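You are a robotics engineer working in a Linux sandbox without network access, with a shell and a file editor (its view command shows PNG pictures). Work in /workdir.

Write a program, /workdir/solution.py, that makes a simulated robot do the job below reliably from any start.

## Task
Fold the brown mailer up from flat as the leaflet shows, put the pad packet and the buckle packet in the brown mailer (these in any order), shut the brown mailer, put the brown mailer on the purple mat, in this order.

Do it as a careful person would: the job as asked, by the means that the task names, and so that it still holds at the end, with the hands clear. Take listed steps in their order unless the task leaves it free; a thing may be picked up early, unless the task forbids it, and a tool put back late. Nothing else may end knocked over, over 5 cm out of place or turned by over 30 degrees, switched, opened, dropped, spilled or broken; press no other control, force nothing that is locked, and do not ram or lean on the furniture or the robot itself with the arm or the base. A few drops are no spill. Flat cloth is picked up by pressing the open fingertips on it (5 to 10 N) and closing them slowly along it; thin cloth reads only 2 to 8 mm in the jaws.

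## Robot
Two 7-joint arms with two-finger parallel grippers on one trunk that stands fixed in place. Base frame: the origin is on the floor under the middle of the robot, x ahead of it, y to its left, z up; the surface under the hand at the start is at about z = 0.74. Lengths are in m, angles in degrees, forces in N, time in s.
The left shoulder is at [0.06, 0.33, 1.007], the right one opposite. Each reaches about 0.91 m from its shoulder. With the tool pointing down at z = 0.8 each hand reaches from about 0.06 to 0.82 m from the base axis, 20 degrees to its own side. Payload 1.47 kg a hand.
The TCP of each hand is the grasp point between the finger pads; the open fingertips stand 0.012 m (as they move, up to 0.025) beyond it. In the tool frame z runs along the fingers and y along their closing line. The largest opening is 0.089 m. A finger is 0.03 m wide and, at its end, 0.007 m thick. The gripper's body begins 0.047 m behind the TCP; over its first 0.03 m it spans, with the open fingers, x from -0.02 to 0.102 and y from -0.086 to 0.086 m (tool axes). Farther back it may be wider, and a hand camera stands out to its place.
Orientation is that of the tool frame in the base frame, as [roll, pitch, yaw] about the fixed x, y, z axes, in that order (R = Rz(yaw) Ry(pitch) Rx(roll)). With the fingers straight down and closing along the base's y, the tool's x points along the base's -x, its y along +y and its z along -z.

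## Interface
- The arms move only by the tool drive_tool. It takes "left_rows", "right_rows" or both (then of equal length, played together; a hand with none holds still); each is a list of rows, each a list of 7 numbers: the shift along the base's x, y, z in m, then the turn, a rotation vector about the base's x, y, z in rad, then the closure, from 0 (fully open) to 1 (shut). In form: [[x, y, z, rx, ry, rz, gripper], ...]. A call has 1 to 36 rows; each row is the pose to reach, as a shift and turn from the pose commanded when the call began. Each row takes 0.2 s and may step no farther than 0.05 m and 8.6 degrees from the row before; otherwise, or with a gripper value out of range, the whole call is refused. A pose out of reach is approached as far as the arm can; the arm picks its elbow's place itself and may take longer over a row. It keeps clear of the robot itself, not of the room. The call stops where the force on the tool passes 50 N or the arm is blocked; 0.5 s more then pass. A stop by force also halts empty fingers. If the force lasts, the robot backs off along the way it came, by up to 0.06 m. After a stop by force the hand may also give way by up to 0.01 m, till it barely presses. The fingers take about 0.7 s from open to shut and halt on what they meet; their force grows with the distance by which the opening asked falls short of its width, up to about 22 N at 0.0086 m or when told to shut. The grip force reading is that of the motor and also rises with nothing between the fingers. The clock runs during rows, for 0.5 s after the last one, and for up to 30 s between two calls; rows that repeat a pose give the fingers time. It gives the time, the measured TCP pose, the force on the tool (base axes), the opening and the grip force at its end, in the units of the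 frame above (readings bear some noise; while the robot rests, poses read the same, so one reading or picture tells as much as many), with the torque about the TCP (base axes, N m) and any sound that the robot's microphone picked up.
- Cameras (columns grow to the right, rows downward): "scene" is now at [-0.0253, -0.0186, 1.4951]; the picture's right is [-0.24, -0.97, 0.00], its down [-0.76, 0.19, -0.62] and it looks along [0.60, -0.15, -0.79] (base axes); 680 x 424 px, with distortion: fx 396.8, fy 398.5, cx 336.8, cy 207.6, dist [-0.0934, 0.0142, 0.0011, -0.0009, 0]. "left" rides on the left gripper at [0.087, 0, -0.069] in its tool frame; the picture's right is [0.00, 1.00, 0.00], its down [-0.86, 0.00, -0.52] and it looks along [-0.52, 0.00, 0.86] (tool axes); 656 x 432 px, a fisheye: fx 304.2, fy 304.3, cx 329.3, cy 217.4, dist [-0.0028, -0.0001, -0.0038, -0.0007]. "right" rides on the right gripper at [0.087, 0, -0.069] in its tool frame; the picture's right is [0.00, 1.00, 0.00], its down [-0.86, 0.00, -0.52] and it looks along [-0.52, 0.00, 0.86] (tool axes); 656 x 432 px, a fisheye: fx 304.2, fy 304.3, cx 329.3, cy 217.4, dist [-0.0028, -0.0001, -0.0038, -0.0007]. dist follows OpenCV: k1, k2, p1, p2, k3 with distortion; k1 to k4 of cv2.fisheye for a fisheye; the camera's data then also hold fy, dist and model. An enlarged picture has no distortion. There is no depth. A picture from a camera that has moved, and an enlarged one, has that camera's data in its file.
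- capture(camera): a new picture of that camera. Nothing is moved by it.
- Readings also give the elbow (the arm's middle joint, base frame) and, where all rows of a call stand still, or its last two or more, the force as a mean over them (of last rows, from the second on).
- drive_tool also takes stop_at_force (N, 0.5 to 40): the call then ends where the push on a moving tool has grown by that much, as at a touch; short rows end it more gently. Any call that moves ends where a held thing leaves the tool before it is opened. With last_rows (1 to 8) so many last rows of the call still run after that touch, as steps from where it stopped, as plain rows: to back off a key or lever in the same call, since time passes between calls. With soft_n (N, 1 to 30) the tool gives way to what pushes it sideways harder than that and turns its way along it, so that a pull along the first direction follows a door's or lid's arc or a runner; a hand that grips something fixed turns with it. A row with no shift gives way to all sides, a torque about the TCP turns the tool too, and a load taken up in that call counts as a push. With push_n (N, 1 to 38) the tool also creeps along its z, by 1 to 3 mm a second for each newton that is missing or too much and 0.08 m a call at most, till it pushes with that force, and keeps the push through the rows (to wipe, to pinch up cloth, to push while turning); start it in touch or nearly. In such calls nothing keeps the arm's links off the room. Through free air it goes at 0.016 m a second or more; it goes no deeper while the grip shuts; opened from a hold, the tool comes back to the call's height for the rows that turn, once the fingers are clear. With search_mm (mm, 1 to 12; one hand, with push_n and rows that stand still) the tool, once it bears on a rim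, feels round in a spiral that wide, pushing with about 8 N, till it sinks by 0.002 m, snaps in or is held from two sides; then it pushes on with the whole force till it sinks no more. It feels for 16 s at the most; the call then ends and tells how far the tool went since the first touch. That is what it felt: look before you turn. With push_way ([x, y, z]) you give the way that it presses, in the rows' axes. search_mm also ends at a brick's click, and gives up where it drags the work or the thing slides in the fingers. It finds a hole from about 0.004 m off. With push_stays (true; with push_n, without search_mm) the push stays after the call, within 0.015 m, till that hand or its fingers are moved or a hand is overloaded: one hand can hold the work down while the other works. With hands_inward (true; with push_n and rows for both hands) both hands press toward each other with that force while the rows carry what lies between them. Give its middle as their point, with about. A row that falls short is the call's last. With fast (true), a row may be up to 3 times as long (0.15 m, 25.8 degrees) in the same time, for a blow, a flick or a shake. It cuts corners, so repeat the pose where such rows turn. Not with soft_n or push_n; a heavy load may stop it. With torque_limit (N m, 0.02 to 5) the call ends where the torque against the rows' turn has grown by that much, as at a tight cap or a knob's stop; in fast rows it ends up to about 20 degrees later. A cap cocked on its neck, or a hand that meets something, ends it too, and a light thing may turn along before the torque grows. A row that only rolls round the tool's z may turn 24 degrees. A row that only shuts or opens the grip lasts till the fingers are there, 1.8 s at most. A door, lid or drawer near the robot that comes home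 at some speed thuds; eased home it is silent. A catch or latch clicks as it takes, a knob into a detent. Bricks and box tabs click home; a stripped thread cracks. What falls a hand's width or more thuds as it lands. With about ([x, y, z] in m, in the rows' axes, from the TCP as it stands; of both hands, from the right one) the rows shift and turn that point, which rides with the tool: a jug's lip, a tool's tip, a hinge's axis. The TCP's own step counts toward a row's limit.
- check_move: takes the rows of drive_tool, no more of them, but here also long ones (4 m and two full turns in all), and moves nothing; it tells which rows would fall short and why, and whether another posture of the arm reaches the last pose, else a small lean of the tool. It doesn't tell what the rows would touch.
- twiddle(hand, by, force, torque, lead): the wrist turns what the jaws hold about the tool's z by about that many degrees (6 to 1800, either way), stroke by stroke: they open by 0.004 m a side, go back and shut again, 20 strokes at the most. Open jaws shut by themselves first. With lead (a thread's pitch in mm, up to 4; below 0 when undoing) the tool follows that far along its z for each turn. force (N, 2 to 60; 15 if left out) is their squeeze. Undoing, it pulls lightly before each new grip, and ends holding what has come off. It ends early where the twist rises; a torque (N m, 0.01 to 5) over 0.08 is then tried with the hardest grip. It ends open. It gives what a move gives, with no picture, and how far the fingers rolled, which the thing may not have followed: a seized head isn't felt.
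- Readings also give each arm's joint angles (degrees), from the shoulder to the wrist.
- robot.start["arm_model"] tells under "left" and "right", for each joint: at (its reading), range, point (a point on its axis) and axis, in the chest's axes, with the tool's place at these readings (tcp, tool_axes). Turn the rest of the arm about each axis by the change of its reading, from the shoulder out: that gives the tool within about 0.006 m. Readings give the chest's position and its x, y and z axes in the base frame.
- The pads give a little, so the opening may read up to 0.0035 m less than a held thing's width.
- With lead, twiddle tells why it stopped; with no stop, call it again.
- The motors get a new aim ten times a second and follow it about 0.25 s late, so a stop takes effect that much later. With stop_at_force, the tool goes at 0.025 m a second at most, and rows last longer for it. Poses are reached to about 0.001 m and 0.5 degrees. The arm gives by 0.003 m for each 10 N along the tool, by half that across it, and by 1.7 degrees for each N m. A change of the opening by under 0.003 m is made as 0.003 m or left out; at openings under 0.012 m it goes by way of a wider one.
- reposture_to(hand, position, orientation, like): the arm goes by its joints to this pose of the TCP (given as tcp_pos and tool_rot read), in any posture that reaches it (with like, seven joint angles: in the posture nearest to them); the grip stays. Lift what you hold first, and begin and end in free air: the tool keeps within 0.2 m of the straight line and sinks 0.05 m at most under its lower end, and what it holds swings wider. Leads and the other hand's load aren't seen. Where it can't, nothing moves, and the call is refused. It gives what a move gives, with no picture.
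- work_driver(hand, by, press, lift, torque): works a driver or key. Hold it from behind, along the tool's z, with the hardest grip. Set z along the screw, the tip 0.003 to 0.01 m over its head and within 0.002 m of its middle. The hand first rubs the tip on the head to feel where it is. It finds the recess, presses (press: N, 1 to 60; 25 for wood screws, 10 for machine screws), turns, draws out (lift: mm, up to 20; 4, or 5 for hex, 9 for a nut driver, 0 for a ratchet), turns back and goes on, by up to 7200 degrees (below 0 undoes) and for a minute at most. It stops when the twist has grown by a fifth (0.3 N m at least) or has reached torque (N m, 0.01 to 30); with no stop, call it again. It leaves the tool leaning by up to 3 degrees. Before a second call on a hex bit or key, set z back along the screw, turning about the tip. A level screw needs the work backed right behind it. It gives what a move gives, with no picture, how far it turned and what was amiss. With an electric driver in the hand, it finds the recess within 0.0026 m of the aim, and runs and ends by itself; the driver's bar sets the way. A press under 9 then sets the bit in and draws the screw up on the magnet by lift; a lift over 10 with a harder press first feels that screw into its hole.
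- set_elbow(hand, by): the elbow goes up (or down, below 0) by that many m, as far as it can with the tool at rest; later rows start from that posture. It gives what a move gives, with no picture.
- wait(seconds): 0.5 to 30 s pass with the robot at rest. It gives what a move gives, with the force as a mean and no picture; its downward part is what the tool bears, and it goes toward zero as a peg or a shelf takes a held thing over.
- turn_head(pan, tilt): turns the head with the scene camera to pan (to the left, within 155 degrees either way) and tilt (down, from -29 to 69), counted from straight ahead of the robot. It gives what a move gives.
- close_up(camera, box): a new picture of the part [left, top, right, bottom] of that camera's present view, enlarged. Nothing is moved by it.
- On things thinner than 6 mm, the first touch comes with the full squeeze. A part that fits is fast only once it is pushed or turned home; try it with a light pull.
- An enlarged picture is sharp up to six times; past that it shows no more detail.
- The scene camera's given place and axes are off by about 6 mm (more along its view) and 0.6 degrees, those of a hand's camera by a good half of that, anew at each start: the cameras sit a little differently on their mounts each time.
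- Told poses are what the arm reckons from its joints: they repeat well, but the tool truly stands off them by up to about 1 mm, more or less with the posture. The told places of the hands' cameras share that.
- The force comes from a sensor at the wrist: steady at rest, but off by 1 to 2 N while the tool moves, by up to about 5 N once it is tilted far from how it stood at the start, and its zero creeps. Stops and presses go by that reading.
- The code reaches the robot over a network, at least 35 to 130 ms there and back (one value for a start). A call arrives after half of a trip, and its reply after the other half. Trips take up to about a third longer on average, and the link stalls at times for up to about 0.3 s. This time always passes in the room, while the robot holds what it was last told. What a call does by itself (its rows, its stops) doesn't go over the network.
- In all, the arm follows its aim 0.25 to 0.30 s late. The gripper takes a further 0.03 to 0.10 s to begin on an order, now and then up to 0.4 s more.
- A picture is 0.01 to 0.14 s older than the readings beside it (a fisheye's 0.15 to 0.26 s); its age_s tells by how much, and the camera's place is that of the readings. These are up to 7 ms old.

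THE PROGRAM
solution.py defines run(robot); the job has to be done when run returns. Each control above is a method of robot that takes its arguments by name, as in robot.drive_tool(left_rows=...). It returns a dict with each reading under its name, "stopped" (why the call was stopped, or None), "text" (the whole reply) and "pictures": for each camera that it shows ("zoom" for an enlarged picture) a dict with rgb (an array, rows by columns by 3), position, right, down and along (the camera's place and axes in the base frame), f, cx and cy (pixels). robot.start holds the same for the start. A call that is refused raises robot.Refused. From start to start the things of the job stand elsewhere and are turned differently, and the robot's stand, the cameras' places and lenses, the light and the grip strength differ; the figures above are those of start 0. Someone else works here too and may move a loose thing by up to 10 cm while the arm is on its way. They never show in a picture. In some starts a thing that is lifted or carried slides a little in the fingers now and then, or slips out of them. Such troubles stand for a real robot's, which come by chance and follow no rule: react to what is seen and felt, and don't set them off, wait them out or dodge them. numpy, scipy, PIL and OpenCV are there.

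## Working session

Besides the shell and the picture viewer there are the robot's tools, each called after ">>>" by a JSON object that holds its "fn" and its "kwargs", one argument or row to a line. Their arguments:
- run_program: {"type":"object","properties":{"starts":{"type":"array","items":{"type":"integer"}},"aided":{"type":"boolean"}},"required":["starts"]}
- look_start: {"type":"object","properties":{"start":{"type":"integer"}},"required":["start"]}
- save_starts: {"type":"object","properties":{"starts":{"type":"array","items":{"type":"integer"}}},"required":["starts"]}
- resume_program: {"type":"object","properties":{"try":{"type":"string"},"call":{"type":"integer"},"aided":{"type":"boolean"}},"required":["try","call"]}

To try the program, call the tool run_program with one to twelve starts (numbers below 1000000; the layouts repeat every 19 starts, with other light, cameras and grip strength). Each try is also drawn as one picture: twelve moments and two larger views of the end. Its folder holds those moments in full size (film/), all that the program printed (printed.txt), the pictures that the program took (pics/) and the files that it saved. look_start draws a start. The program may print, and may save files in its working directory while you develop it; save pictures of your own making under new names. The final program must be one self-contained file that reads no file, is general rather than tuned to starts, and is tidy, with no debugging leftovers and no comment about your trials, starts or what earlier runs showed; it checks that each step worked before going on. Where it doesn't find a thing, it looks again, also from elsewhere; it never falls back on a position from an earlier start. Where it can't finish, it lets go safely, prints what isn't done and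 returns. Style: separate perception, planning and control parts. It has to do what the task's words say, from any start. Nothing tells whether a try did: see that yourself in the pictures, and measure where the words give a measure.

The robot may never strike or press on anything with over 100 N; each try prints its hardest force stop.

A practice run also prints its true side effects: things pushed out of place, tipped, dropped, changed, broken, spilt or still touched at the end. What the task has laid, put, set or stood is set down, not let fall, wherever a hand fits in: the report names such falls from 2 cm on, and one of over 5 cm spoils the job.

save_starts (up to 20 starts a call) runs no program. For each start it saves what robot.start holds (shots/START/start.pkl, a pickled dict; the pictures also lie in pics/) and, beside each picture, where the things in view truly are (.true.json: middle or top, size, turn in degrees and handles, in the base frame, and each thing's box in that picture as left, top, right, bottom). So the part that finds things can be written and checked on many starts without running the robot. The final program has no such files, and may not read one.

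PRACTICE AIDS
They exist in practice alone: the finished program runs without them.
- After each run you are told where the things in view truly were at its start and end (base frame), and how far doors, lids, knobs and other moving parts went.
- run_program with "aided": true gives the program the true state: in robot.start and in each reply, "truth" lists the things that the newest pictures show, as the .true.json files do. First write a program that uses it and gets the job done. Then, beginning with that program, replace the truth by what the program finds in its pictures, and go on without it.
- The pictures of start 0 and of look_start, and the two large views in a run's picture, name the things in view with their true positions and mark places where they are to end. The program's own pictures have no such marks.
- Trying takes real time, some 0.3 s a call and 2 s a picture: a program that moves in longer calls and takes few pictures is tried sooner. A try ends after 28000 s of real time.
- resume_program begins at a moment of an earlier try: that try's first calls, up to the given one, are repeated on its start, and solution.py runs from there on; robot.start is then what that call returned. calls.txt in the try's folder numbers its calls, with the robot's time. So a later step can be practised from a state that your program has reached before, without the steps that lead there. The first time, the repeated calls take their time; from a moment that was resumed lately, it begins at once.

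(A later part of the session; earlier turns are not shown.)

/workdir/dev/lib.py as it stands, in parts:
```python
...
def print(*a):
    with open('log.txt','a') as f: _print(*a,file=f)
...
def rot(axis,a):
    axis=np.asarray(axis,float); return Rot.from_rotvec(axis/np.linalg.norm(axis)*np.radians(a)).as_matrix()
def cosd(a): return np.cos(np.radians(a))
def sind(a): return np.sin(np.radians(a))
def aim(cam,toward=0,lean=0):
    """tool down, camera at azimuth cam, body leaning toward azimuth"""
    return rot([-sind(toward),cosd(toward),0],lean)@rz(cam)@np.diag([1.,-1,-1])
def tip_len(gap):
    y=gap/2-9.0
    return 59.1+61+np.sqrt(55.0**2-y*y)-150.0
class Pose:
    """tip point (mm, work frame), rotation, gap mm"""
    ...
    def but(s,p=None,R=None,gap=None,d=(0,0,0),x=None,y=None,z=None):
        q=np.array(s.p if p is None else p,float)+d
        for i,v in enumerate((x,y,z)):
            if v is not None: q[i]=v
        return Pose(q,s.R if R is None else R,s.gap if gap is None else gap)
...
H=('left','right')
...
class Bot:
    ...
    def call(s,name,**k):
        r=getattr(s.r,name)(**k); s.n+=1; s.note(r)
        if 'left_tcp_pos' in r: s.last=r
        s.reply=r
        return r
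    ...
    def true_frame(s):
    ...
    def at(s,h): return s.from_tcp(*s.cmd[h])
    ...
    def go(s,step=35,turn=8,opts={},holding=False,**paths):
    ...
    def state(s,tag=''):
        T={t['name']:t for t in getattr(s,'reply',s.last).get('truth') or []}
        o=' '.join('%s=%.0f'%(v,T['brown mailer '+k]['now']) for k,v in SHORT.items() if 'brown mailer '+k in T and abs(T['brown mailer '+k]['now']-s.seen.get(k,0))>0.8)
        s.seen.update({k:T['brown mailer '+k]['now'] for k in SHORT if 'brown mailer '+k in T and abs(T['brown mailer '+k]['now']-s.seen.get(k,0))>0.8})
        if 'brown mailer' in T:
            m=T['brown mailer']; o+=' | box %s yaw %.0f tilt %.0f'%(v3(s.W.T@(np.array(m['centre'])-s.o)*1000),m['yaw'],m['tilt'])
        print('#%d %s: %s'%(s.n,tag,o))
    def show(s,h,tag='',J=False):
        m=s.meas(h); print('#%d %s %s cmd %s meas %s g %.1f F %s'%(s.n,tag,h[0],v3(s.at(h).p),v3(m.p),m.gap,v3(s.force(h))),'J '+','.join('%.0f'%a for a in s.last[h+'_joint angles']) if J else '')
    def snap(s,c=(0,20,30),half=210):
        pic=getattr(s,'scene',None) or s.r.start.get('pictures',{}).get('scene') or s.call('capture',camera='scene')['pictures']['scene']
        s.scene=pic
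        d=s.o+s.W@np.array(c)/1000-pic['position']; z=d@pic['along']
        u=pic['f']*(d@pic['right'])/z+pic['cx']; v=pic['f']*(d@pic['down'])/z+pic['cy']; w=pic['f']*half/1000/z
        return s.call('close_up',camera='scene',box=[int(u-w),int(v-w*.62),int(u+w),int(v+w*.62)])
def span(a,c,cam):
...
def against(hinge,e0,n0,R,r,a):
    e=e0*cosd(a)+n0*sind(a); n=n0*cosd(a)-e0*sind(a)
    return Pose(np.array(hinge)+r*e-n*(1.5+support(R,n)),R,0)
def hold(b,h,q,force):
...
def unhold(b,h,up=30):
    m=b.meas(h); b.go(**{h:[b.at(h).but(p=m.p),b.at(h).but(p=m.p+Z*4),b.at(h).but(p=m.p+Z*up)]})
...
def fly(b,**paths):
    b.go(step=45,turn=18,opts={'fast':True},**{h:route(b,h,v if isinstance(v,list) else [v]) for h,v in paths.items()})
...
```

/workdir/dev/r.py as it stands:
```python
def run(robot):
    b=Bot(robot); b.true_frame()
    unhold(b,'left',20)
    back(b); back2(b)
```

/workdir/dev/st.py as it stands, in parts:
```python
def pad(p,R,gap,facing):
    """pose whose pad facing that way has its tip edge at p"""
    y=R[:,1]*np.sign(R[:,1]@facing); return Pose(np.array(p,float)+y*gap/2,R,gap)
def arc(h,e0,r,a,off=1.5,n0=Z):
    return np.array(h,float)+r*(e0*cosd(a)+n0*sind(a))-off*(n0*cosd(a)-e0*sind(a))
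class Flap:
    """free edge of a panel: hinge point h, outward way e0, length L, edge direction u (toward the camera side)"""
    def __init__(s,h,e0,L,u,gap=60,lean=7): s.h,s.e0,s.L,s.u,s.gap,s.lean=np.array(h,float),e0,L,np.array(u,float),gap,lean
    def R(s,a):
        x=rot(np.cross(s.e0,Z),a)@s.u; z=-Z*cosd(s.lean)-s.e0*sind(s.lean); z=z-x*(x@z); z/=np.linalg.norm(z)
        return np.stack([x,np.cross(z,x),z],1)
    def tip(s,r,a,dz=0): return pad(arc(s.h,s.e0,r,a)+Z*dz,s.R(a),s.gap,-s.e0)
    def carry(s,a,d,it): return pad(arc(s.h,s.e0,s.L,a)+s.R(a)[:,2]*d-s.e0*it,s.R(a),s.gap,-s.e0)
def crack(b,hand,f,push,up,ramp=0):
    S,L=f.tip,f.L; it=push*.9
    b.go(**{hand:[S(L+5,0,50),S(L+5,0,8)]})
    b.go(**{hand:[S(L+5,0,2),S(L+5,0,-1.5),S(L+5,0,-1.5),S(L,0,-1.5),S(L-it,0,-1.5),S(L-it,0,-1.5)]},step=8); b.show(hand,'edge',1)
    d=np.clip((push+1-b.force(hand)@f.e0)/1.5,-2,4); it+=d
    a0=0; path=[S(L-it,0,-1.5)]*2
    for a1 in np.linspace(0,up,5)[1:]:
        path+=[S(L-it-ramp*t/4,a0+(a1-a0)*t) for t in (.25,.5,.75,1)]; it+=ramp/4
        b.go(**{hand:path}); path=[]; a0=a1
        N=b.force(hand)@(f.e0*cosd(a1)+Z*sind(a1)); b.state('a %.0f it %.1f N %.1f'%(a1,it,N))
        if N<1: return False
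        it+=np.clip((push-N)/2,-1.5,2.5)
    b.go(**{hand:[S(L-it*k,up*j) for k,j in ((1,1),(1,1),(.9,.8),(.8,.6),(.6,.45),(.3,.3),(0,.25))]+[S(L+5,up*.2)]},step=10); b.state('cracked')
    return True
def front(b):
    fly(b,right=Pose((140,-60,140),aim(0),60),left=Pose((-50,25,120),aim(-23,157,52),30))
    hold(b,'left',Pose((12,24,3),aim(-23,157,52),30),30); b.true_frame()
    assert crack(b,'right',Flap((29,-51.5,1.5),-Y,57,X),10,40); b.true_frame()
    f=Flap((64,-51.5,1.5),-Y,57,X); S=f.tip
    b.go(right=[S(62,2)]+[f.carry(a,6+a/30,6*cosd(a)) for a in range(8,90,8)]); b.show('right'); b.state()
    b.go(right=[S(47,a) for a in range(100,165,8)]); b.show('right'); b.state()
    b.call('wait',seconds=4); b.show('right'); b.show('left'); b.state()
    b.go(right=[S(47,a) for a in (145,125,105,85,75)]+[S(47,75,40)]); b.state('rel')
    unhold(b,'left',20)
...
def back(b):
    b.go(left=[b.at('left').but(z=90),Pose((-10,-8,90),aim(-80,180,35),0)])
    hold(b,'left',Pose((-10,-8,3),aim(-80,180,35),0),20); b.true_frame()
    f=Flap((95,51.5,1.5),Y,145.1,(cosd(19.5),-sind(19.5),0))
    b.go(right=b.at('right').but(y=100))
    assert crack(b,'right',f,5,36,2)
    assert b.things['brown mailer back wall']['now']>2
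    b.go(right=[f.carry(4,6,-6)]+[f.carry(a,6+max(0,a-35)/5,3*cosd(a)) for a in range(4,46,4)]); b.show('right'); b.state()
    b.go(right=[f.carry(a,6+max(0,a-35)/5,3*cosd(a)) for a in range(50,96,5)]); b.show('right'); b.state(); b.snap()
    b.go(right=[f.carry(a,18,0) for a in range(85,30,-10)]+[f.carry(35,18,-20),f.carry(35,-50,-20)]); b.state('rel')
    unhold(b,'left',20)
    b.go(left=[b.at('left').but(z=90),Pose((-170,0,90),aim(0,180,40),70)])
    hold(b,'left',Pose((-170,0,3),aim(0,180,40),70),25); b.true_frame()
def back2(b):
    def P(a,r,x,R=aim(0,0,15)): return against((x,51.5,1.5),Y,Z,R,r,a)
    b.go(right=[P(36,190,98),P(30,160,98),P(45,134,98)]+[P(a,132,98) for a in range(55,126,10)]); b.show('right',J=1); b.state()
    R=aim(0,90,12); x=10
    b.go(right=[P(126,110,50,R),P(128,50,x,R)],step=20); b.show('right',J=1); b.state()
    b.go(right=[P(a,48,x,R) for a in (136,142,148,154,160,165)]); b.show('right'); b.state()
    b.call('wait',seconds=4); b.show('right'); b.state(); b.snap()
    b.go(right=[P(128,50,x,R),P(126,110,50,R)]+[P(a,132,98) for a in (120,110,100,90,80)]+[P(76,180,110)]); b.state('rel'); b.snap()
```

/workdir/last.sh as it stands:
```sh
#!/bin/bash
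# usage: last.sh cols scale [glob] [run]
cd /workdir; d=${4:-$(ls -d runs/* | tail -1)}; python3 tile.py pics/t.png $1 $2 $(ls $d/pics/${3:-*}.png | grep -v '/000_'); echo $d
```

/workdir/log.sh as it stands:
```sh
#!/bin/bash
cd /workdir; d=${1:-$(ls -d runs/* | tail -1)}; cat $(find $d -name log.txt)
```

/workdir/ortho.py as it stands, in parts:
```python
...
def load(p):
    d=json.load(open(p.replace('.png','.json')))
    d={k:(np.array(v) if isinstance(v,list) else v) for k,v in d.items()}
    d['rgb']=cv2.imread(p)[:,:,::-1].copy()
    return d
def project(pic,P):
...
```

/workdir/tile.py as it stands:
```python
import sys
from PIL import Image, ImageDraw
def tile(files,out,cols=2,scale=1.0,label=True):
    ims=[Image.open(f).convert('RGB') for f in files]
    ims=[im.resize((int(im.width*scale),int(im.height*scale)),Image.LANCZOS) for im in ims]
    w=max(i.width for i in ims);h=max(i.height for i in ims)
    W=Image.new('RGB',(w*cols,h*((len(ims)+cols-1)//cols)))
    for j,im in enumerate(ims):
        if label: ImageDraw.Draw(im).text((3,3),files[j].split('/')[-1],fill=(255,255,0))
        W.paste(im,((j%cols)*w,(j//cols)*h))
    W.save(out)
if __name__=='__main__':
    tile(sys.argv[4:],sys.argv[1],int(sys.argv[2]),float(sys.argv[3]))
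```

>>> {"fn": "resume_program", "kwargs": {
  "try": "024_start10",
  "call": 25,
  "aided": true
}}

```text
start 10: the program ran to its end; ended at 72 s after 12 calls; force stops 0; side effects: spares box is still touched; picture: runs/026_start10/film.png
truly, at the start (base frame, m): brown mailer middle [0.483, 0.019, 0.741], turned -103.0 degrees; pad packet middle [0.728, 0.32, 0.748], turned -75.0 degrees; brown mailer inside top [0.486, 0.018, 0.743], turned -103.0 degrees; buckle packet middle [0.71, 0.427, 0.748], turned -177.0 degrees; purple mat top [0.57, -0.35, 0.742], turned -90.0 degrees; brown mailer right wall top middle [0.449, -0.126, 0.741], turned to -0.0 degrees (shut 90.0, open 0.0); brown mailer right outer wall middle [0.456, -0.095, 0.741], turned to -0.0 degrees (shut 90.0, open 0.0); brown mailer right inner wall middle [0.441, -0.156, 0.741], turned to -0.0 degrees (shut 90.0, open 0.0); brown mailer right front ear middle [0.382, -0.068, 0.741], turned to -0.0 degrees (shut 90.0, open 0.0); brown mailer right back ear middle [0.535, -0.104, 0.741], turned to 0.0 degrees (shut 90.0, open 0.0); brown mailer front wall middle [0.405, 0.037, 0.741], turned to 0.0 degrees (shut 90.0, open 0.0); brown mailer back wall middle [0.561, 0.0, 0.741], turned to -0.0 degrees (shut 90.0, open 0.0); brown mailer right lid wing middle [0.615, -0.113, 0.741], turned to 0.0 degrees (shut 90.0, open 0.0); lamp box middle [0.46, 0.771, 0.761], turned -3.0 degrees; brown mailer lid middle [0.637, -0.017, 0.741], turned to -0.0 degrees (shut 90.0, open 0.0); pad box middle [0.46, 0.859, 0.756], turned -2.0 degrees
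truly, at the end (base frame, m): brown mailer middle [0.478, 0.039, 0.741], turned -90.0 degrees; pad packet middle [0.728, 0.32, 0.748], turned -75.0 degrees; brown mailer inside top [0.482, 0.039, 0.743], turned -90.0 degrees; buckle packet middle [0.71, 0.427, 0.748], turned -177.0 degrees; purple mat top [0.57, -0.35, 0.742], turned -90.0 degrees; brown mailer front wall middle [0.427, 0.038, 0.77], turned to 90.3 degrees (shut 90.0, open 0.0); brown mailer right lid wing middle [0.638, -0.058, 0.742], turned to 1.1 degrees (shut 90.0, open 0.0); brown mailer back wall middle [0.558, 0.039, 0.742], turned to 0.8 degrees (shut 90.0, open 0.0); brown mailer left outer wall middle [0.477, 0.156, 0.742], turned to 0.0 degrees (shut 90.0, open 0.0); brown mailer left front ear middle [0.414, 0.142, 0.769], turned to -34.1 degrees (shut 90.0, open 0.0); brown mailer right back ear middle [0.558, -0.068, 0.742], turned to 0.1 degrees (shut 90.0, open 0.0); brown mailer left back ear middle [0.556, 0.147, 0.742], turned to 0.0 degrees (shut 90.0, open 0.0); brown mailer lid middle [0.637, 0.04, 0.742], turned to -1.2 degrees (shut 90.0, open 0.0); brown mailer left wall top middle [0.477, 0.188, 0.742], turned to -0.2 degrees (shut 90.0, open 0.0); brown mailer right front ear middle [0.415, -0.065, 0.769], turned to -34.1 degrees (shut 90.0, open 0.0); brown mailer right outer wall middle [0.479, -0.078, 0.742], turned to 0.1 degrees (shut 90.0, open 0.0)
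truly, parts that move: brown mailer right wall top turns from 90 (shut) to 0 (open) degrees: -0 at the start, -0.3 to -0 on the way, -0.3 at the end; brown mailer right outer wall turns from 90 (shut) to 0 (open) degrees: -0 at the start, -0 to 0.1 on the way, 0.1 at the end; brown mailer right inner wall turns from 90 (shut) to 0 (open) degrees: -0 at the start, -0 to 0.3 on the way, 0.3 at the end; brown mailer right front ear turns from 90 (shut) to 0 (open) degrees: -0 at the start, -34.1 to -0 on the way, -34.1 at the end; brown mailer right back ear turns from 90 (shut) to 0 (open) degrees: 0 at the start, 0 to 0.1 on the way, 0.1 at the end; brown mailer front wall turns from 90 (shut) to 0 (open) degrees: 0 at the start, 0 to 90.4 on the way, 90.3 at the end; brown mailer back wall turns from 90 (shut) to 0 (open) degrees: -0 at the start, -0 to 11.7 on the way, 0.8 at the end; brown mailer right lid wing turns from 90 (shut) to 0 (open) degrees: 0 at the start, 0 to 1.8 on the way, 1.1 at the end
```

```bash
cd /workdir; ./log.sh; ./last.sh 3 0.7 2>/dev/null
```

```text
frame 0.4786 0.0390 -89.00
#6 hold l cmd -11.5,-12.0,-4.4 meas -10.2,-8.2,4.7 g 0.0 F -1.2,-0.5,19.1 J -38,42,58,138,-0,7,-159
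frame 0.4791 0.0390 -89.20
#9 edge r cmd 85.1,164.0,1.9 meas 85.4,165.5,3.2 g 61.2 F -0.3,4.7,0.4 J 26,54,-2,69,7,62,130
#10 a 9 it 5.9 N 4.5: F=90 B=6 lid=5 LFe=-34 RFe=-34 | box -0.0,-1.1,1.0 yaw -89 tilt 0
#11 a 18 it 6.6 N 4.5: B=12 lid=10 Rw=2 | box -0.0,-1.1,1.0 yaw -90 tilt 0
#12 a 27 it 7.4 N 0.5: B=1 lid=-1 | box -0.0,-1.1,1.0 yaw -90 tilt 0
File "solution.py", line 263, in run | File "solution.py", line 244, in back | AssertionError | 
runs/026_start10
```

```bash
cd /workdir/dev; python3 - <<'E'
s=open('st.py').read()
s=s.replace("def __init__(s,h,e0,L,u,gap=60,lean=7): s.h,","def __init__(s,h,e0,L,u,gap=60,lean=7,follow=0): s.follow=follow; s.h,")
s=s.replace("""    def R(s,a):
        x=rot(np.cross(s.e0,Z),a)@s.u; z=-Z*cosd(s.lean)-s.e0*sind(s.lean);""","""    def R(s,a,k=0):
        x=rot(np.cross(s.e0,Z),a)@s.u; z=-Z*cosd(s.lean-k*a)-s.e0*sind(s.lean-k*a);""")
s=s.replace("    def carry(s","    def edge(s,r,a,dz=0): return pad(arc(s.h,s.e0,r,a)+Z*dz,s.R(a,s.follow),s.gap,-s.e0)\n    def carry(s").replace("S,L=f.tip,f.L","S,L=f.edge,f.L")
s=s.replace("-sind(19.5),0))","-sind(19.5),0),follow=1.1)")
open('st.py','w').write(s)
E
./mk st.py r.py
```

```text
(no output)
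```

>>> {"fn": "resume_program", "kwargs": {
  "try": "024_start10",
  "call": 25,
  "aided": true
}}

```text
start 10: the program ran to its end; ended at 72 s after 12 calls; force stops 0; side effects: spares box is still touched; picture: runs/027_start10/film.png
truly, at the start (base frame, m): brown mailer middle [0.483, 0.019, 0.741], turned -103.0 degrees; pad packet middle [0.728, 0.32, 0.748], turned -75.0 degrees; brown mailer inside top [0.486, 0.018, 0.743], turned -103.0 degrees; buckle packet middle [0.71, 0.427, 0.748], turned -177.0 degrees; purple mat top [0.57, -0.35, 0.742], turned -90.0 degrees; brown mailer right wall top middle [0.449, -0.126, 0.741], turned to -0.0 degrees (shut 90.0, open 0.0); brown mailer right outer wall middle [0.456, -0.095, 0.741], turned to -0.0 degrees (shut 90.0, open 0.0); brown mailer right inner wall middle [0.441, -0.156, 0.741], turned to -0.0 degrees (shut 90.0, open 0.0); brown mailer right front ear middle [0.382, -0.068, 0.741], turned to -0.0 degrees (shut 90.0, open 0.0); brown mailer right back ear middle [0.535, -0.104, 0.741], turned to 0.0 degrees (shut 90.0, open 0.0); brown mailer front wall middle [0.405, 0.037, 0.741], turned to 0.0 degrees (shut 90.0, open 0.0); brown mailer back wall middle [0.561, 0.0, 0.741], turned to -0.0 degrees (shut 90.0, open 0.0); brown mailer right lid wing middle [0.615, -0.113, 0.741], turned to 0.0 degrees (shut 90.0, open 0.0); lamp box middle [0.46, 0.771, 0.761], turned -3.0 degrees; brown mailer lid middle [0.637, -0.017, 0.741], turned to -0.0 degrees (shut 90.0, open 0.0); pad box middle [0.46, 0.859, 0.756], turned -2.0 degrees
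truly, at the end (base frame, m): brown mailer middle [0.478, 0.039, 0.741], turned -90.0 degrees; pad packet middle [0.728, 0.32, 0.748], turned -75.0 degrees; brown mailer inside top [0.482, 0.039, 0.743], turned -90.0 degrees; buckle packet middle [0.71, 0.427, 0.748], turned -177.0 degrees; purple mat top [0.57, -0.35, 0.742], turned -90.0 degrees; brown mailer front wall middle [0.427, 0.038, 0.77], turned to 90.3 degrees (shut 90.0, open 0.0); brown mailer right lid wing middle [0.638, -0.058, 0.743], turned to 1.2 degrees (shut 90.0, open 0.0); brown mailer back wall middle [0.558, 0.039, 0.742], turned to 0.1 degrees (shut 90.0, open 0.0); brown mailer left outer wall middle [0.477, 0.156, 0.742], turned to 0.0 degrees (shut 90.0, open 0.0); brown mailer left front ear middle [0.414, 0.142, 0.769], turned to -34.1 degrees (shut 90.0, open 0.0); brown mailer right back ear middle [0.557, -0.068, 0.742], turned to 0.1 degrees (shut 90.0, open 0.0); brown mailer lid middle [0.637, 0.04, 0.742], turned to 0.6 degrees (shut 90.0, open 0.0); brown mailer left back ear middle [0.556, 0.147, 0.742], turned to 0.0 degrees (shut 90.0, open 0.0); brown mailer left wall top middle [0.477, 0.188, 0.742], turned to -0.2 degrees (shut 90.0, open 0.0); brown mailer right front ear middle [0.415, -0.065, 0.769], turned to -34.1 degrees (shut 90.0, open 0.0); brown mailer tuck flap middle [0.711, 0.04, 0.743], turned to -0.2 degrees (shut 90.0, open 0.0)
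truly, parts that move: brown mailer right wall top turns from 90 (shut) to 0 (open) degrees: -0 at the start, -0.3 to -0 on the way, -0.3 at the end; brown mailer right outer wall turns from 90 (shut) to 0 (open) degrees: -0 at the start, -0 to 0.1 on the way, 0.1 at the end; brown mailer right inner wall turns from 90 (shut) to 0 (open) degrees: -0 at the start, -0 to 0.3 on the way, 0.3 at the end; brown mailer right front ear turns from 90 (shut) to 0 (open) degrees: -0 at the start, -34.1 to -0 on the way, -34.1 at the end; brown mailer right back ear turns from 90 (shut) to 0 (open) degrees: 0 at the start, 0 to 0.1 on the way, 0.1 at the end; brown mailer front wall turns from 90 (shut) to 0 (open) degrees: 0 at the start, 0 to 90.4 on the way, 90.3 at the end; brown mailer back wall turns from 90 (shut) to 0 (open) degrees: -0 at the start, -0 to 11.8 on the way, 0.1 at the end; brown mailer right lid wing turns from 90 (shut) to 0 (open) degrees: 0 at the start, 0 to 1.2 on the way, 1.2 at the end
```

```bash
cd /workdir; ./log.sh; ./last.sh 3 0.7 2>/dev/null
```

```text
frame 0.4786 0.0390 -89.00
#6 hold l cmd -11.5,-12.0,-4.4 meas -10.2,-8.2,4.7 g 0.0 F -1.2,-0.5,19.1 J -38,42,58,138,-0,7,-159
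frame 0.4791 0.0390 -89.20
#9 edge r cmd 85.1,164.0,1.9 meas 85.4,165.5,3.2 g 61.2 F -0.3,4.7,0.4 J 26,54,-2,69,7,62,130
#10 a 9 it 5.9 N 4.7: F=90 B=6 lid=5 LFe=-34 RFe=-34 | box -0.0,-1.1,1.0 yaw -90 tilt 0
#11 a 18 it 6.5 N 3.9: B=12 lid=10 Rw=1 | box -0.0,-1.1,1.0 yaw -90 tilt 0
#12 a 27 it 7.5 N 0.7: B=0 lid=1 | box -0.0,-1.1,1.0 yaw -90 tilt 0
File "solution.py", line 264, in run | File "solution.py", line 245, in back | AssertionError | 
runs/027_start10
```

```bash
cd /workdir/dev; python3 - <<'E'
s=open('st.py').read()
s=s.replace(",follow=1.1)",")")
s=s.replace("""    a0=0; path=[S(L-it,0,-1.5)]*2
""","""    b.go(**{hand:[S(L-it,0,-1.5)]*2+[S(L-it,pre*t) for t in (.15,.3,.45,.6,.8,1,1,1,1,1,1,.7,.5,.3)]+[S(L-it/2,pre*.15),S(L+3,pre*.1),S(L+3,0,-1.5)]}); b.state('pre')
    a0=0; path=[S(L,0,-1.5)]+[S(L-it,0,-1.5)]*2
""").replace("push,up,ramp=0)","push,pre,up,ramp=0)").replace("X),10,40)","X),10,12,40)").replace("f,5,36,2)","f,5.5,15,40,3)")
open('st.py','w').write(s)
E
./mk st.py r.py
```

```text
(no output)
```

>>> {"fn": "resume_program", "kwargs": {
  "try": "024_start10",
  "call": 25,
  "aided": true
}}

```text
start 10: the program ran to its end; ended at 112 s after 30 calls; force stops 0; side effects: spares box left inner is still touched; picture: runs/028_start10/film.png
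truly, at the start (base frame, m): brown mailer middle [0.483, 0.019, 0.741], turned -103.0 degrees; pad packet middle [0.728, 0.32, 0.748], turned -75.0 degrees; brown mailer inside top [0.486, 0.018, 0.743], turned -103.0 degrees; buckle packet middle [0.71, 0.427, 0.748], turned -177.0 degrees; purple mat top [0.57, -0.35, 0.742], turned -90.0 degrees; brown mailer right wall top middle [0.449, -0.126, 0.741], turned to -0.0 degrees (shut 90.0, open 0.0); brown mailer right outer wall middle [0.456, -0.095, 0.741], turned to -0.0 degrees (shut 90.0, open 0.0); brown mailer right inner wall middle [0.441, -0.156, 0.741], turned to -0.0 degrees (shut 90.0, open 0.0); brown mailer right front ear middle [0.382, -0.068, 0.741], turned to -0.0 degrees (shut 90.0, open 0.0); brown mailer right back ear middle [0.535, -0.104, 0.741], turned to 0.0 degrees (shut 90.0, open 0.0); brown mailer front wall middle [0.405, 0.037, 0.741], turned to 0.0 degrees (shut 90.0, open 0.0); brown mailer back wall middle [0.561, 0.0, 0.741], turned to -0.0 degrees (shut 90.0, open 0.0); brown mailer right lid wing middle [0.615, -0.113, 0.741], turned to 0.0 degrees (shut 90.0, open 0.0); lamp box middle [0.46, 0.771, 0.761], turned -3.0 degrees; brown mailer lid middle [0.637, -0.017, 0.741], turned to -0.0 degrees (shut 90.0, open 0.0); pad box middle [0.46, 0.859, 0.756], turned -2.0 degrees
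truly, at the end (base frame, m): brown mailer middle [0.477, 0.039, 0.742], turned -91.0 degrees; pad packet middle [0.728, 0.32, 0.748], turned -75.0 degrees; brown mailer inside top [0.481, 0.039, 0.743], turned -91.0 degrees; buckle packet middle [0.71, 0.427, 0.748], turned -177.0 degrees; purple mat top [0.57, -0.35, 0.742], turned -90.0 degrees; brown mailer left inner wall middle [0.478, 0.219, 0.741], turned to 0.6 degrees (shut 90.0, open 0.0); brown mailer left wall top middle [0.478, 0.188, 0.741], turned to -0.5 degrees (shut 90.0, open 0.0); brown mailer left outer wall middle [0.478, 0.156, 0.742], turned to -0.0 degrees (shut 90.0, open 0.0); brown mailer left back ear middle [0.538, 0.145, 0.768], turned to -12.0 degrees (shut 90.0, open 0.0); brown mailer right lid wing middle [0.543, -0.059, 0.848], turned to -1.3 degrees (shut 90.0, open 0.0); brown mailer left front ear middle [0.414, 0.143, 0.769], turned to -34.1 degrees (shut 90.0, open 0.0); brown mailer tuck flap middle [0.554, 0.038, 0.921], turned to -0.0 degrees (shut 90.0, open 0.0); brown mailer left lid wing middle [0.545, 0.136, 0.848], turned to -1.1 degrees (shut 90.0, open 0.0); brown mailer lid middle [0.544, 0.038, 0.847], turned to 1.1 degrees (shut 90.0, open 0.0); brown mailer right back ear middle [0.536, -0.068, 0.768], turned to -12.0 degrees (shut 90.0, open 0.0); brown mailer front wall middle [0.425, 0.04, 0.77], turned to 90.1 degrees (shut 90.0, open 0.0)
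truly, parts that move: brown mailer right wall top turns from 90 (shut) to 0 (open) degrees: -0 at the start, -0.3 to -0 on the way, -0.3 at the end; brown mailer right outer wall turns from 90 (shut) to 0 (open) degrees: -0 at the start, -0 to 0.1 on the way, 0 at the end; brown mailer right inner wall turns from 90 (shut) to 0 (open) degrees: -0 at the start, -0 to 0.3 on the way, 0.3 at the end; brown mailer right front ear turns from 90 (shut) to 0 (open) degrees: -0 at the start, -34.1 to -0 on the way, -34.1 at the end; brown mailer right back ear turns from 90 (shut) to 0 (open) degrees: 0 at the start, -32.5 to 0.1 on the way, -12 at the end; brown mailer front wall turns from 90 (shut) to 0 (open) degrees: 0 at the start, 0 to 90.4 on the way, 90.1 at the end; brown mailer back wall turns from 90 (shut) to 0 (open) degrees: -0 at the start, -0 to 149.8 on the way, 149.8 at the end; brown mailer right lid wing turns from 90 (shut) to 0 (open) degrees: 0 at the start, -1.3 to 6.7 on the way, -1.3 at the end
```

```bash
cd /workdir; ./log.sh; ./last.sh 3 0.7 2>/dev/null
```

```text
frame 0.4786 0.0390 -89.00
#5 hold l cmd -11.6,-10.6,-4.3 meas -10.1,-8.2,4.8 g 0.0 F -0.3,-1.4,19.0 J -37,42,58,138,3,8,-162
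frame 0.4793 0.0388 -89.13
#8 edge r cmd 85.1,163.6,1.9 meas 85.8,165.0,3.5 g 61.2 F -0.5,4.9,-0.1 J 26,54,-3,69,7,62,129
#9 pre: F=90 LFe=-34 RFe=-34 | box -0.3,-0.3,1.0 yaw -89 tilt 0
#10 a 10 it 6.8 N 4.7: B=7 lid=6 | box -0.3,-1.3,1.0 yaw -90 tilt 0
#11 a 20 it 7.9 N 4.7: B=13 lid=11 | box -0.3,-1.3,1.0 yaw -90 tilt 0
#12 a 30 it 9.0 N 5.0: B=21 lid=14 | box -0.3,-1.3,1.0 yaw -90 tilt 0
#13 a 40 it 10.0 N 5.3: B=30 Rw=1 | box -0.3,-1.3,1.0 yaw -90 tilt 0
#14 cracked: B=10 lid=0 | box -0.3,-1.3,1.0 yaw -90 tilt 0
#15  r cmd 86.5,125.2,97.3 meas 86.7,125.2,98.5 g 60.7 F 0.7,3.3,0.4 
#15 : B=37 lid=10 | box -0.3,-1.3,1.0 yaw -90 tilt 0
#16  r cmd 91.3,8.4,133.0 meas 91.5,9.8,134.1 g 61.2 F -0.2,5.4,0.5 
#16 : B=89 lid=9 Lw=-6 | box -0.3,-1.3,1.0 yaw -90 tilt 0
#19 rel: B=39 lid=1 | box -0.3,-1.3,1.0 yaw -90 tilt 0
#23 hold l cmd -171.0,-1.3,3.4 meas -171.0,0.3,11.7 g 72.5 F 0.7,-1.8,24.2 J -61,37,59,138,20,26,-114
frame 0.4777 0.0389 -90.10
#24  r cmd 98.0,-17.5,114.4 meas 97.8,-17.7,115.0 g 0.0 F -0.4,1.1,0.5 J 21,4,9,130,19,40,105
#24 : lid=7 Lw=-1 Rw=7 | box -0.1,-2.7,2.0 yaw -91 tilt 0
#25  r cmd 10.0,24.9,44.2 meas 10.7,25.0,45.1 g 0.0 F 1.0,1.6,1.7 J 30,38,8,90,2,63,126
#25 : B=125 lid=1 Rw=1 | box -0.1,-0.7,2.0 yaw -90 tilt 0
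#26  r cmd 10.0,5.6,15.7 meas 9.2,14.0,31.3 g 0.0 F 4.6,4.3,21.7 
#26 : B=142 RBe=-9 | box -0.1,-0.7,1.0 yaw -90 tilt 0
#27  r cmd 10.0,5.6,15.7 meas 9.1,10.3,26.1 g 0.0 F 1.9,3.9,14.3 
#27 : B=150 lid=0 RBe=-32 | box -0.1,-0.7,1.0 yaw -91 tilt 0
#29 rel: LBe=-12 RBe=-12 Rw=-1 | box -0.1,-0.7,2.0 yaw -91 tilt 0
runs/028_start10
```

View /workdir/pics/t.png

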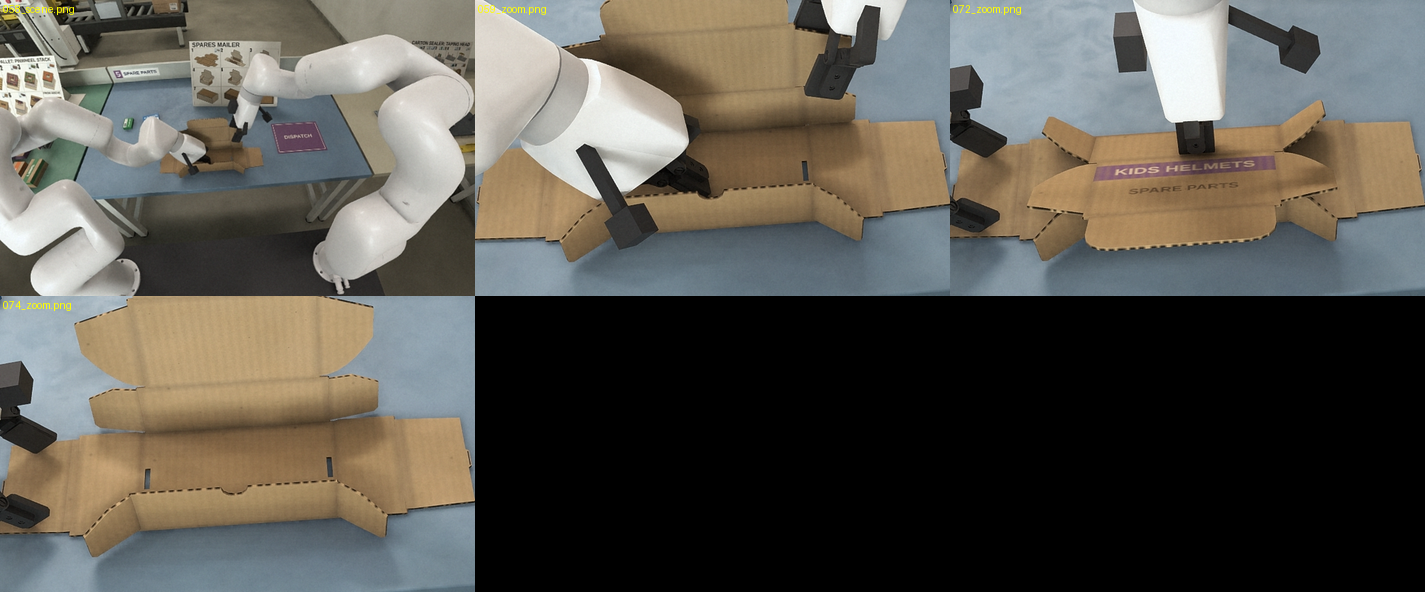

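```bash
cd /workdir/dev
cat > model.py <<'E'
def _panels():
    P={'floor':(None,None,None,[(-88.2,-51.5),(88.2,-51.5),(88.2,51.5),(-88.2,51.5)]),
       'F':('floor',(0,-51.5),-Y,[(-85,-51.5),(-85,-108.5),(-11,-108.5),(-8,-100.7),(0,-97.5),(8,-100.7),(11,-108.5),(85,-108.5),(85,-51.5)]),
       'B':('floor',(0,51.5),Y,[(85,51.5),(85,108.3),(-85,108.3),(-85,51.5)]),
       'lid':('B',(0,108.3),Y,[(77,108.3),(77,208.1),(-77,208.1),(-77,108.3)]),
       'tuck':('lid',(0,208.1),Y,[(72.5,208.1),(72.5,240),(70,250),(62.5,257.5),(52.5,260),(-52.5,260),(-62.5,257.5),(-70,250),(-72.5,240),(-72.5,208.1)])}
    for s,k in ((1,'R'),(-1,'L')):
        def add(n,par,x,poly): P[k+n]=(par,(s*x,0),s*X,[(s*a,c) for a,c in poly])
        for t,w in ((-1,'F'),(1,'B')): add(w+'e',w,84.9,[(84.9,t*55),(132,t*55),(132,t*92),(108,t*106.3),(84.9,t*106.5)])
        add('o','floor',88.2,[(88.2,-53),(145.3,-53),(145.3,53),(88.2,53)])
        add('t',k+'o',145.3,[(145.3,-49.5),(152,-49.5),(152,49.5),(145.3,49.5)])
        add('i',k+'t',152,[(152,-49.3),(207.5,-46),(207.5,46),(152,49.3)])
        add('w','lid',77,[(77,111.5),(87,113),(96,118),(106,127),(116,140),(125,154),(125,186),(77,203)])
    return P
PANELS=_panels()
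def place(angles):
    T={'floor':(np.eye(3),np.zeros(3))}
    for n,(par,h,e,poly) in PANELS.items():
        if par:
            R=rot(np.cross(e,Z),angles.get(n,0)); h=np.array([*h,1.5]); A,t=T[par]; T[n]=(A@R,A@(h-R@h)+t)
    return T
E
cat > col.py <<'E'
exec(open('/workdir/dev/lib.py').read()); print=_print
exec(open('/workdir/dev/model.py').read()); exec(open('/workdir/dev/st.py').read())
import cv2
from scipy.spatial import ConvexHull
def samples(poly):
    poly=np.array(poly,float); pts=[a+(c-a)*t for a,c in zip(poly,np.roll(poly,-1,0)) for t in np.arange(0,1,3/np.linalg.norm(c-a))]
    lo,hi=poly.min(0),poly.max(0)
    pts+=[(x,y) for x in np.arange(lo[0],hi[0],5) for y in np.arange(lo[1],hi[1],5) if cv2.pointPolygonTest(poly.astype(np.float32),(float(x),float(y)),False)>0]
    return np.c_[np.array(pts),np.full(len(pts),1.5)]
SAM={n:samples(v[3]) for n,v in PANELS.items()}
import functools
@functools.lru_cache(None)
def hand(gap):
    g=gap/2; d=tip_len(gap)-tip_len(0); out={}
    def loft(*secs): return np.array([(x,y,-s) for s,x0,x1,y0,y1 in secs for x in (x0,x1) for y in (y0,y1)],float)
    for k in (1,-1):
        out['fing%d'%k]=loft((0,-15,15,k*g,k*(g+6.5)),(40,-15,15,k*g,k*(g+8)))
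        out['rib%d'%k]=loft((8,-6,6,k*g,k*(g+8)),(32,-6,6,k*g,k*(g+13)))
        out['link%d'%k]=loft((32,-9,9,k*g,k*(g+13)),(52,-13,13,k*g,k*(g+32)),(66,-13,13,k*g*.6,k*(g+34)),(80+d,-9,9,k*20,k*(48+g*.85)))
    out['shell']=loft((70+d,-18,18,-52,52),(102+d,-22,22,-50,50),(150+d,-30,30,-36,36))
    c=[(np.cos(a),np.sin(a)) for a in np.arange(12)*np.pi/6]
    out['cone']=np.array([(r*x,r*y,-s-d) for s,r in ((105,23),(150,38),(175,44),(300,46)) for x,y in c])
    out['cam']=loft((90+d,70,104,-17,17),(125+d,70,104,-17,17)); out['arm']=loft((110+d,70,90,-7,7),(150+d,25,45,-7,7))
    out['plug']=loft((105+d,-64,-35,-20,20),(170+d,-64,-35,-20,20))
    return {n:(v,np.unique(ConvexHull(v).equations.round(5),axis=0)) for n,v in out.items()}
def clear(q,angles,skip=()):
    T=place(angles); res=[]; Hd=hand(round(q.gap))
    for n in PANELS:
        p=((SAM[n]@T[n][0].T+T[n][1])-q.p)@q.R
        for m,(v,E) in Hd.items():
            if n in skip and m[:3] in ('fin','rib'): continue
            res.append(((p@E[:,:3].T+E[:,3]).max(1).min()-1.5,n,m))
    res+=[((v@q.R.T+q.p)[:,2].min(),'table',m) for m,(v,E) in Hd.items() if m[:3] not in('fin','rib')]
    return min(res)
def apart(a,c):
    best=(1e9,)
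    for m,(v,E) in hand(round(a.gap)).items():
        for n,(w,G) in hand(round(c.gap)).items():
            V=v@a.R.T+a.p; W=w@c.R.T+c.p; N=np.r_[E[:,:3]@a.R.T,-G[:,:3]@c.R.T,np.eye(3),-np.eye(3)]
            best=min(best,(((W@N.T).min(0)-(V@N.T).max(0)).max(),m,n))
    return best
def draw(items,fn='/workdir/pics/t.png',sc=1.1):
    rows=[]
    for u,v in ((X,Y),(X,Z),(Y,Z)):
        row=[]
        for angles,qs in items:
            im=np.full((300,380,3),255,np.uint8); o=np.array([190,170 if v is Y else 280])
            def px(p): return (np.c_[p@u,-(p@v)]*sc*.85+o).astype(np.int32)
            T=place(angles)
            for n,d in PANELS.items(): cv2.polylines(im,[px(np.c_[np.array(d[3]),np.full(len(d[3]),1.5)]@T[n][0].T+T[n][1])],True,(30,100,170),1,cv2.LINE_AA)
            for q,c in zip(qs,((200,50,0),(0,140,0))):
                for w,_ in hand(round(q.gap)).values(): cv2.polylines(im,[cv2.convexHull(px(w@q.R.T+q.p))],True,c,1,cv2.LINE_AA)
            row.append(im)
        rows.append(np.hstack(row))
    cv2.imwrite(fn,np.vstack(rows))
E
cat > /tmp/e.py <<'E'
exec(open('/workdir/dev/col.py').read())
import itertools
for t,n,other in ((1,'RBe',{'RFe':-34}),(1,'RBe',{'RFe':85}),(-1,'RFe',{'RBe':85})):
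  for rng in ((-45,-20,0,30),(60,90,120,160)):
    res=[]
    for cam,tow,lean in itertools.product((0,-30,-60,-90,-120),(-60,-40,-20,0,20),(0,15,30,45)):
        if lean==0 and tow: continue
        R=aim(cam,tow,lean); c=(99,)
        for a in rng:
            q=against((84.9,51.5*t,20),X,-t*Y,R,33,a)
            c=min(c,clear(q,dict(F=90,B=90,LFe=-34,LBe=-34,**other,**{n:a}),(n,'floor','Ro','Rt','Ri'))+(a,))
        res.append((round(c[0],1),cam,tow,lean,c[1:]))
    print(n,other,rng); [print('  ',r) for r in sorted(res,reverse=True)[:7]]
E
python3 /tmp/e.py
```

```text
RBe {'RFe': -34} (-45, -20, 0, 30)
   (np.float64(1.1), 0, 20, 45, ('RBe', 'link1', -45))
   (np.float64(0.9), -120, 0, 45, ('RBe', 'link-1', -45))
   (np.float64(0.7), -60, 20, 45, ('RBe', 'link1', -45))
   (np.float64(0.7), -90, 20, 45, ('RBe', 'link-1', -45))
   (np.float64(0.5), -30, 20, 45, ('RBe', 'link1', -45))
   (np.float64(0.2), 0, 0, 45, ('RBe', 'link-1', -45))
   (np.float64(-0.4), -120, -20, 45, ('RBe', 'link-1', -20))
RBe {'RFe': -34} (60, 90, 120, 160)
   (np.float64(4.5), -120, -40, 45, ('B', 'fing1', 160))
   (np.float64(4.3), -90, -60, 30, ('RBe', 'link1', 60))
   (np.float64(4.3), -120, -60, 30, ('RBe', 'link1', 60))
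   (np.float64(4.2), -60, -60, 30, ('RBe', 'link1', 60))
   (np.float64(3.8), -120, -60, 45, ('RFe', 'cam', 60))
   (np.float64(3.3), -90, -60, 45, ('RFe', 'cam', 60))
   (np.float64(2.8), -120, -20, 45, ('Rw', 'shell', 160))
RBe {'RFe': 85} (-45, -20, 0, 30)
   (np.float64(1.1), 0, 20, 45, ('RBe', 'link1', -45))
   (np.float64(0.9), -120, 0, 45, ('RBe', 'link-1', -45))
   (np.float64(0.7), -60, 20, 45, ('RBe', 'link1', -45))
   (np.float64(0.7), -90, 20, 45, ('RBe', 'link-1', -45))
   (np.float64(0.5), -30, 20, 45, ('RBe', 'link1', -45))
   (np.float64(0.2), 0, 0, 45, ('RBe', 'link-1', -45))
   (np.float64(-0.4), -120, -20, 45, ('RBe', 'link-1', -20))
RBe {'RFe': 85} (60, 90, 120, 160)
   (np.float64(0.3), -30, -20, 45, ('RFe', 'link1', 160))
   (np.float64(-0.0), -120, -20, 45, ('RFe', 'fing-1', 120))
   (np.float64(-1.5), -90, 0, 45, ('Rw', 'shell', 160))
   (np.float64(-2.7), -60, -40, 30, ('RFe', 'fing1', 120))
   (np.float64(-2.8), -90, -40, 30, ('Rw', 'plug', 160))
   (np.float64(-3.1), -120, -60, 30, ('RFe', 'link-1', 120))
   (np.float64(-3.2), -30, -40, 30, ('Rw', 'shell', 160))
RFe {'RBe': 85} (-45, -20, 0, 30)
   (np.float64(10.9), -120, -60, 45, ('F', 'fing1', 30))
   (np.float64(9.9), -120, -60, 30, ('RFe', 'link-1', -45))
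   (np.float64(8.3), 0, -60, 45, ('RFe', 'link-1', -45))
   (np.float64(8.1), -90, -60, 45, ('RFe', 'link-1', -45))
   (np.float64(7.4), -30, -60, 45, ('RFe', 'link-1', -45))
   (np.float64(7.3), -120, -40, 45, ('RFe', 'link-1', -45))
   (np.float64(7.1), -60, -60, 45, ('RFe', 'link-1', -45))
RFe {'RBe': 85} (60, 90, 120, 160)
   (np.float64(5.1), -90, 0, 45, ('RBe', 'fing-1', 120))
   (np.float64(2.6), -90, 0, 30, ('Rw', 'plug', 120))
   (np.float64(1.9), -90, -20, 30, ('RFe', 'link1', 160))
   (np.float64(1.8), -120, 0, 45, ('RBe', 'fing1', 120))
   (np.float64(1.5), -60, 0, 45, ('RFe', 'link1', 160))
   (np.float64(1.3), -120, -20, 30, ('F', 'link-1', 160))
   (np.float64(1.1), -120, 0, 30, ('RBe', 'fing1', 120))
```

```bash
cd /workdir/dev; cat >> st.py <<'E'
MIRROR=np.diag([-1.,1,1])
def mirror(q,s): return q if s>0 else Pose(MIRROR@q.p,MIRROR@q.R@np.diag([1.,-1,1]),q.gap)
def ear_pose(t,a,r=None,z=20):
    R=aim(-108,np.interp(a,(0,90),(5,-38)),np.interp(a,(0,90),(46,40))) if t>0 else aim(-100,np.interp(a,(0,90),(-35,-15)),35)
    if r is None: r=np.interp(a,(0,80,120,170),(38,30,28,36))
    return against((84.9,51.5*t,z),X,-t*Y,R,r,a)
def ears(b,s,end=168):
    hand=H[s>0]
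    def go(qs,**k): b.go(**{hand:[mirror(q,s) for q in qs]},**k)
    for t in (1,-1):
        q=ear_pose(t,-55)
        fly(b,**{hand:[mirror(v,s) for v in ([q.but(x=175,y=-20,z=110),q.but(x=175,z=60)] if t>0 else [q.but(z=85)])]})
        go([q.but(x=150),q] if t>0 else [q])
        go([ear_pose(t,a) for a in list(range(-35,end-10,18))+[end]]); b.show(hand,J=1); b.state()
        b.call('wait',seconds=3); b.state(); b.snap()
        go([ear_pose(t,a) for a in (140,110,85)]+[ear_pose(t,70),ear_pose(t,65).but(d=(60,-15*(t>0),65))]); b.state('rel')
def side_up(b,s):
    hand=H[s>0]
    f=Flap((88.2*s,-27,1.5),X*s,119.3,-Y)
    fly(b,**{hand:f.edge(125,0,90)})
    assert crack(b,hand,f,4,14,44,4)
    b.go(**{hand:[f.carry(3,6,-6)]+[f.carry(a,6+max(0,a-30)/5,3*cosd(a)) for a in range(4,46,4)]}); b.show(hand); b.state()
    b.go(**{hand:[f.carry(a,6+max(0,a-30)/5,3*cosd(a)) for a in range(50,101,5)]}); b.show(hand,J=1); b.state(); b.snap()
E
cat > /tmp/e.py <<'E'
exec(open('/workdir/dev/col.py').read())
for t,n,other in ((1,'RBe',{'RFe':-34}),(-1,'RFe',{'RBe':85})):
    print(n,[(a,'%.0f %s %s'%clear(ear_pose(t,a),dict(F=90,B=90,LFe=-34,LBe=-34,**other,**{n:a}),(n,'floor','Ro','Rt','Ri'))) for a in (-50,-20,0,30,60,90,120,150,165)])
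A=dict(F=90,B=90,LFe=-34,LBe=-34)
for cam,tow,lean,gap,x,y in ((-80,180,25,0,-45,-5),(-85,195,25,0,-45,0),(-90,-90,8,70,-40,0),(-90,-90,8,50,-55,0)):
    q=Pose((x,y,4),aim(cam,tow,lean),gap); print(clear(q,A,('floor',)),apart(q,ear_pose(1,165)),apart(q,Pose((70,-5,55),aim(-90,0,10),55)))
E
python3 /tmp/e.py
```

```text
RBe [(-50, '3 RBe link-1'), (-20, '7 RBe link-1'), (0, '12 RBe link-1'), (30, '6 Rw shell'), (60, '8 Rw shell'), (90, '11 B fing1'), (120, '8 B fing1'), (150, '5 Rw plug'), (165, '2 Rw plug')]
RFe [(-50, '5 RFe link-1'), (-20, '12 RFe link-1'), (0, '13 RFe link1'), (30, '14 RFe link1'), (60, '11 F fing1'), (90, '9 RBe fing-1'), (120, '8 RFe link1'), (150, '6 RFe link1'), (165, '2 F fing-1')]
(np.float64(-10.095013432861423), 'Lw', 'plug') (np.float64(68.24149928320213), 'shell', 'shell') (np.float64(51.1559216651964), 'shell', 'link1')
(np.float64(-2.5825581553749117), 'Lw', 'plug') (np.float64(67.45900634082459), 'shell', 'shell') (np.float64(53.40277461009617), 'shell', 'link1')
(np.float64(0.7104254751260441), 'lid', 'plug') (np.float64(13.452301707846019), 'link-1', 'link1') (np.float64(-1.6200906729455653), 'link-1', 'rib1')
(np.float64(0.20821630385178125), 'Lo', 'fing1') (np.float64(28.653062117619463), 'link-1', 'shell') (np.float64(21.74174883378289), 'link-1', 'rib1')
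```

```bash
cd /workdir/dev; python3 - <<'E'
s=open('lib.py').read()
s=s.replace("""        return s.call('close_up',camera='scene',box=[int(u-w),int(v-w*.62),int(u+w),int(v+w*.62)])""","""        r=s.call('close_up',camera='scene',box=[int(u-w),int(v-w*.62),int(u+w),int(v+w*.62)])
        import pickle; pickle.dump(dict(pic=r['pictures']['zoom'],o=s.o,W=s.W,seen=s.seen,hands=[(q.p,q.R,q.gap) for q in map(s.meas,H)]),open('snap%03d.pkl'%s.n,'wb'))
        return r""")
s=s.replace("""        o=' '.join('%s=%.0f'%(v,T[""","""        for k,kids,hx,e in (('back wall',('lid','left back ear','right back ear'),51.5,Y),('front wall',('left front ear','right front ear'),51.5,-Y),('right outer wall',('right wall top',),88.2,X),('left outer wall',('left wall top',),88.2,-X)):
            for c in kids:
                if 'brown mailer '+k not in T and 'brown mailer '+c in T and 'brown mailer' in T:
                    p=s.W.T@(np.array(T['brown mailer '+c]['pivot'])-T['brown mailer']['centre'])*1000
                    T['brown mailer '+k]=s.things['brown mailer '+k]={'now':np.degrees(np.arctan2(p[2],p@e-hx))}
        o=' '.join('%s=%.0f'%(v,T[""")
open('lib.py','w').write(s)
s=open('st.py').read()
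s=s.replace("def back2(b):","def back2(b,a0=36,end=175):").replace("[P(36,190,98),P(30,160,98),P(45,134,98)]+[P(a,132,98) for a in range(55,126,10)]","[P(a0,190,98),P(a0-6,160,98),P(a0+9,134,98)]+[P(a,132,98) for a in range(a0+19,126,10)]").replace("(136,142,148,154,160,165)","list(range(136,end,6))+[end]")
open('st.py','w').write(s)
E
cat > over.py <<'E'
import sys,pickle,glob
exec(open('/workdir/dev/col.py').read())
sys.path.insert(0,'/workdir'); from ortho import project
def over(fn,model=False):
    d=pickle.load(open(fn,'rb')); im=d['pic']['rgb'][:,:,::-1].copy()
    for p,R,g in d['hands']:
        for w,_ in hand(round(g)).values():
            uv=project(d['pic'],d['o']+(w@R.T+p)@d['W'].T/1000); cv2.polylines(im,[cv2.convexHull(uv.astype(np.int32))],True,(0,255,0),1,cv2.LINE_AA)
    return im
if __name__=='__main__':
    ims=[cv2.resize(over(f),(680,423)) for f in sys.argv[1:]]
    ims+=[ims[0]*0]*(len(ims)%2)
    cv2.imwrite('/workdir/pics/t2.png',np.vstack([np.hstack(ims[i:i+2]) for i in range(0,len(ims),2)]))
E
cat > r.py <<'E'
def run(robot):
    b=Bot(robot); b.true_frame(); b.state()
    back2(b,70,178)
    fly(b,right=Pose((250,-30,120),aim(0,90,50),0)); b.snap((250,60,200),190)
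    fly(b,right=Pose((250,-30,120),aim(-100,90,50),0)); b.snap((250,60,200),190)
    fly(b,right=Pose((250,-30,120),aim(-100),0))
    unhold(b,'left',20); q=Pose((-45,-3,3),aim(-70,200,28),0)
    fly(b,left=[b.at('left').but(z=70),q.but(z=70,y=-15)]); hold(b,'left',q,18); b.true_frame()
    ears(b,1); b.snap(); b.true_frame()
    side_up(b,1)
E
./mk st.py r.py; tail -3 ../runs/028_start10/calls.txt
```

```text
53 108.9 s close_up
54 112.2 s drive_tool
55 112.3 s close_up
```

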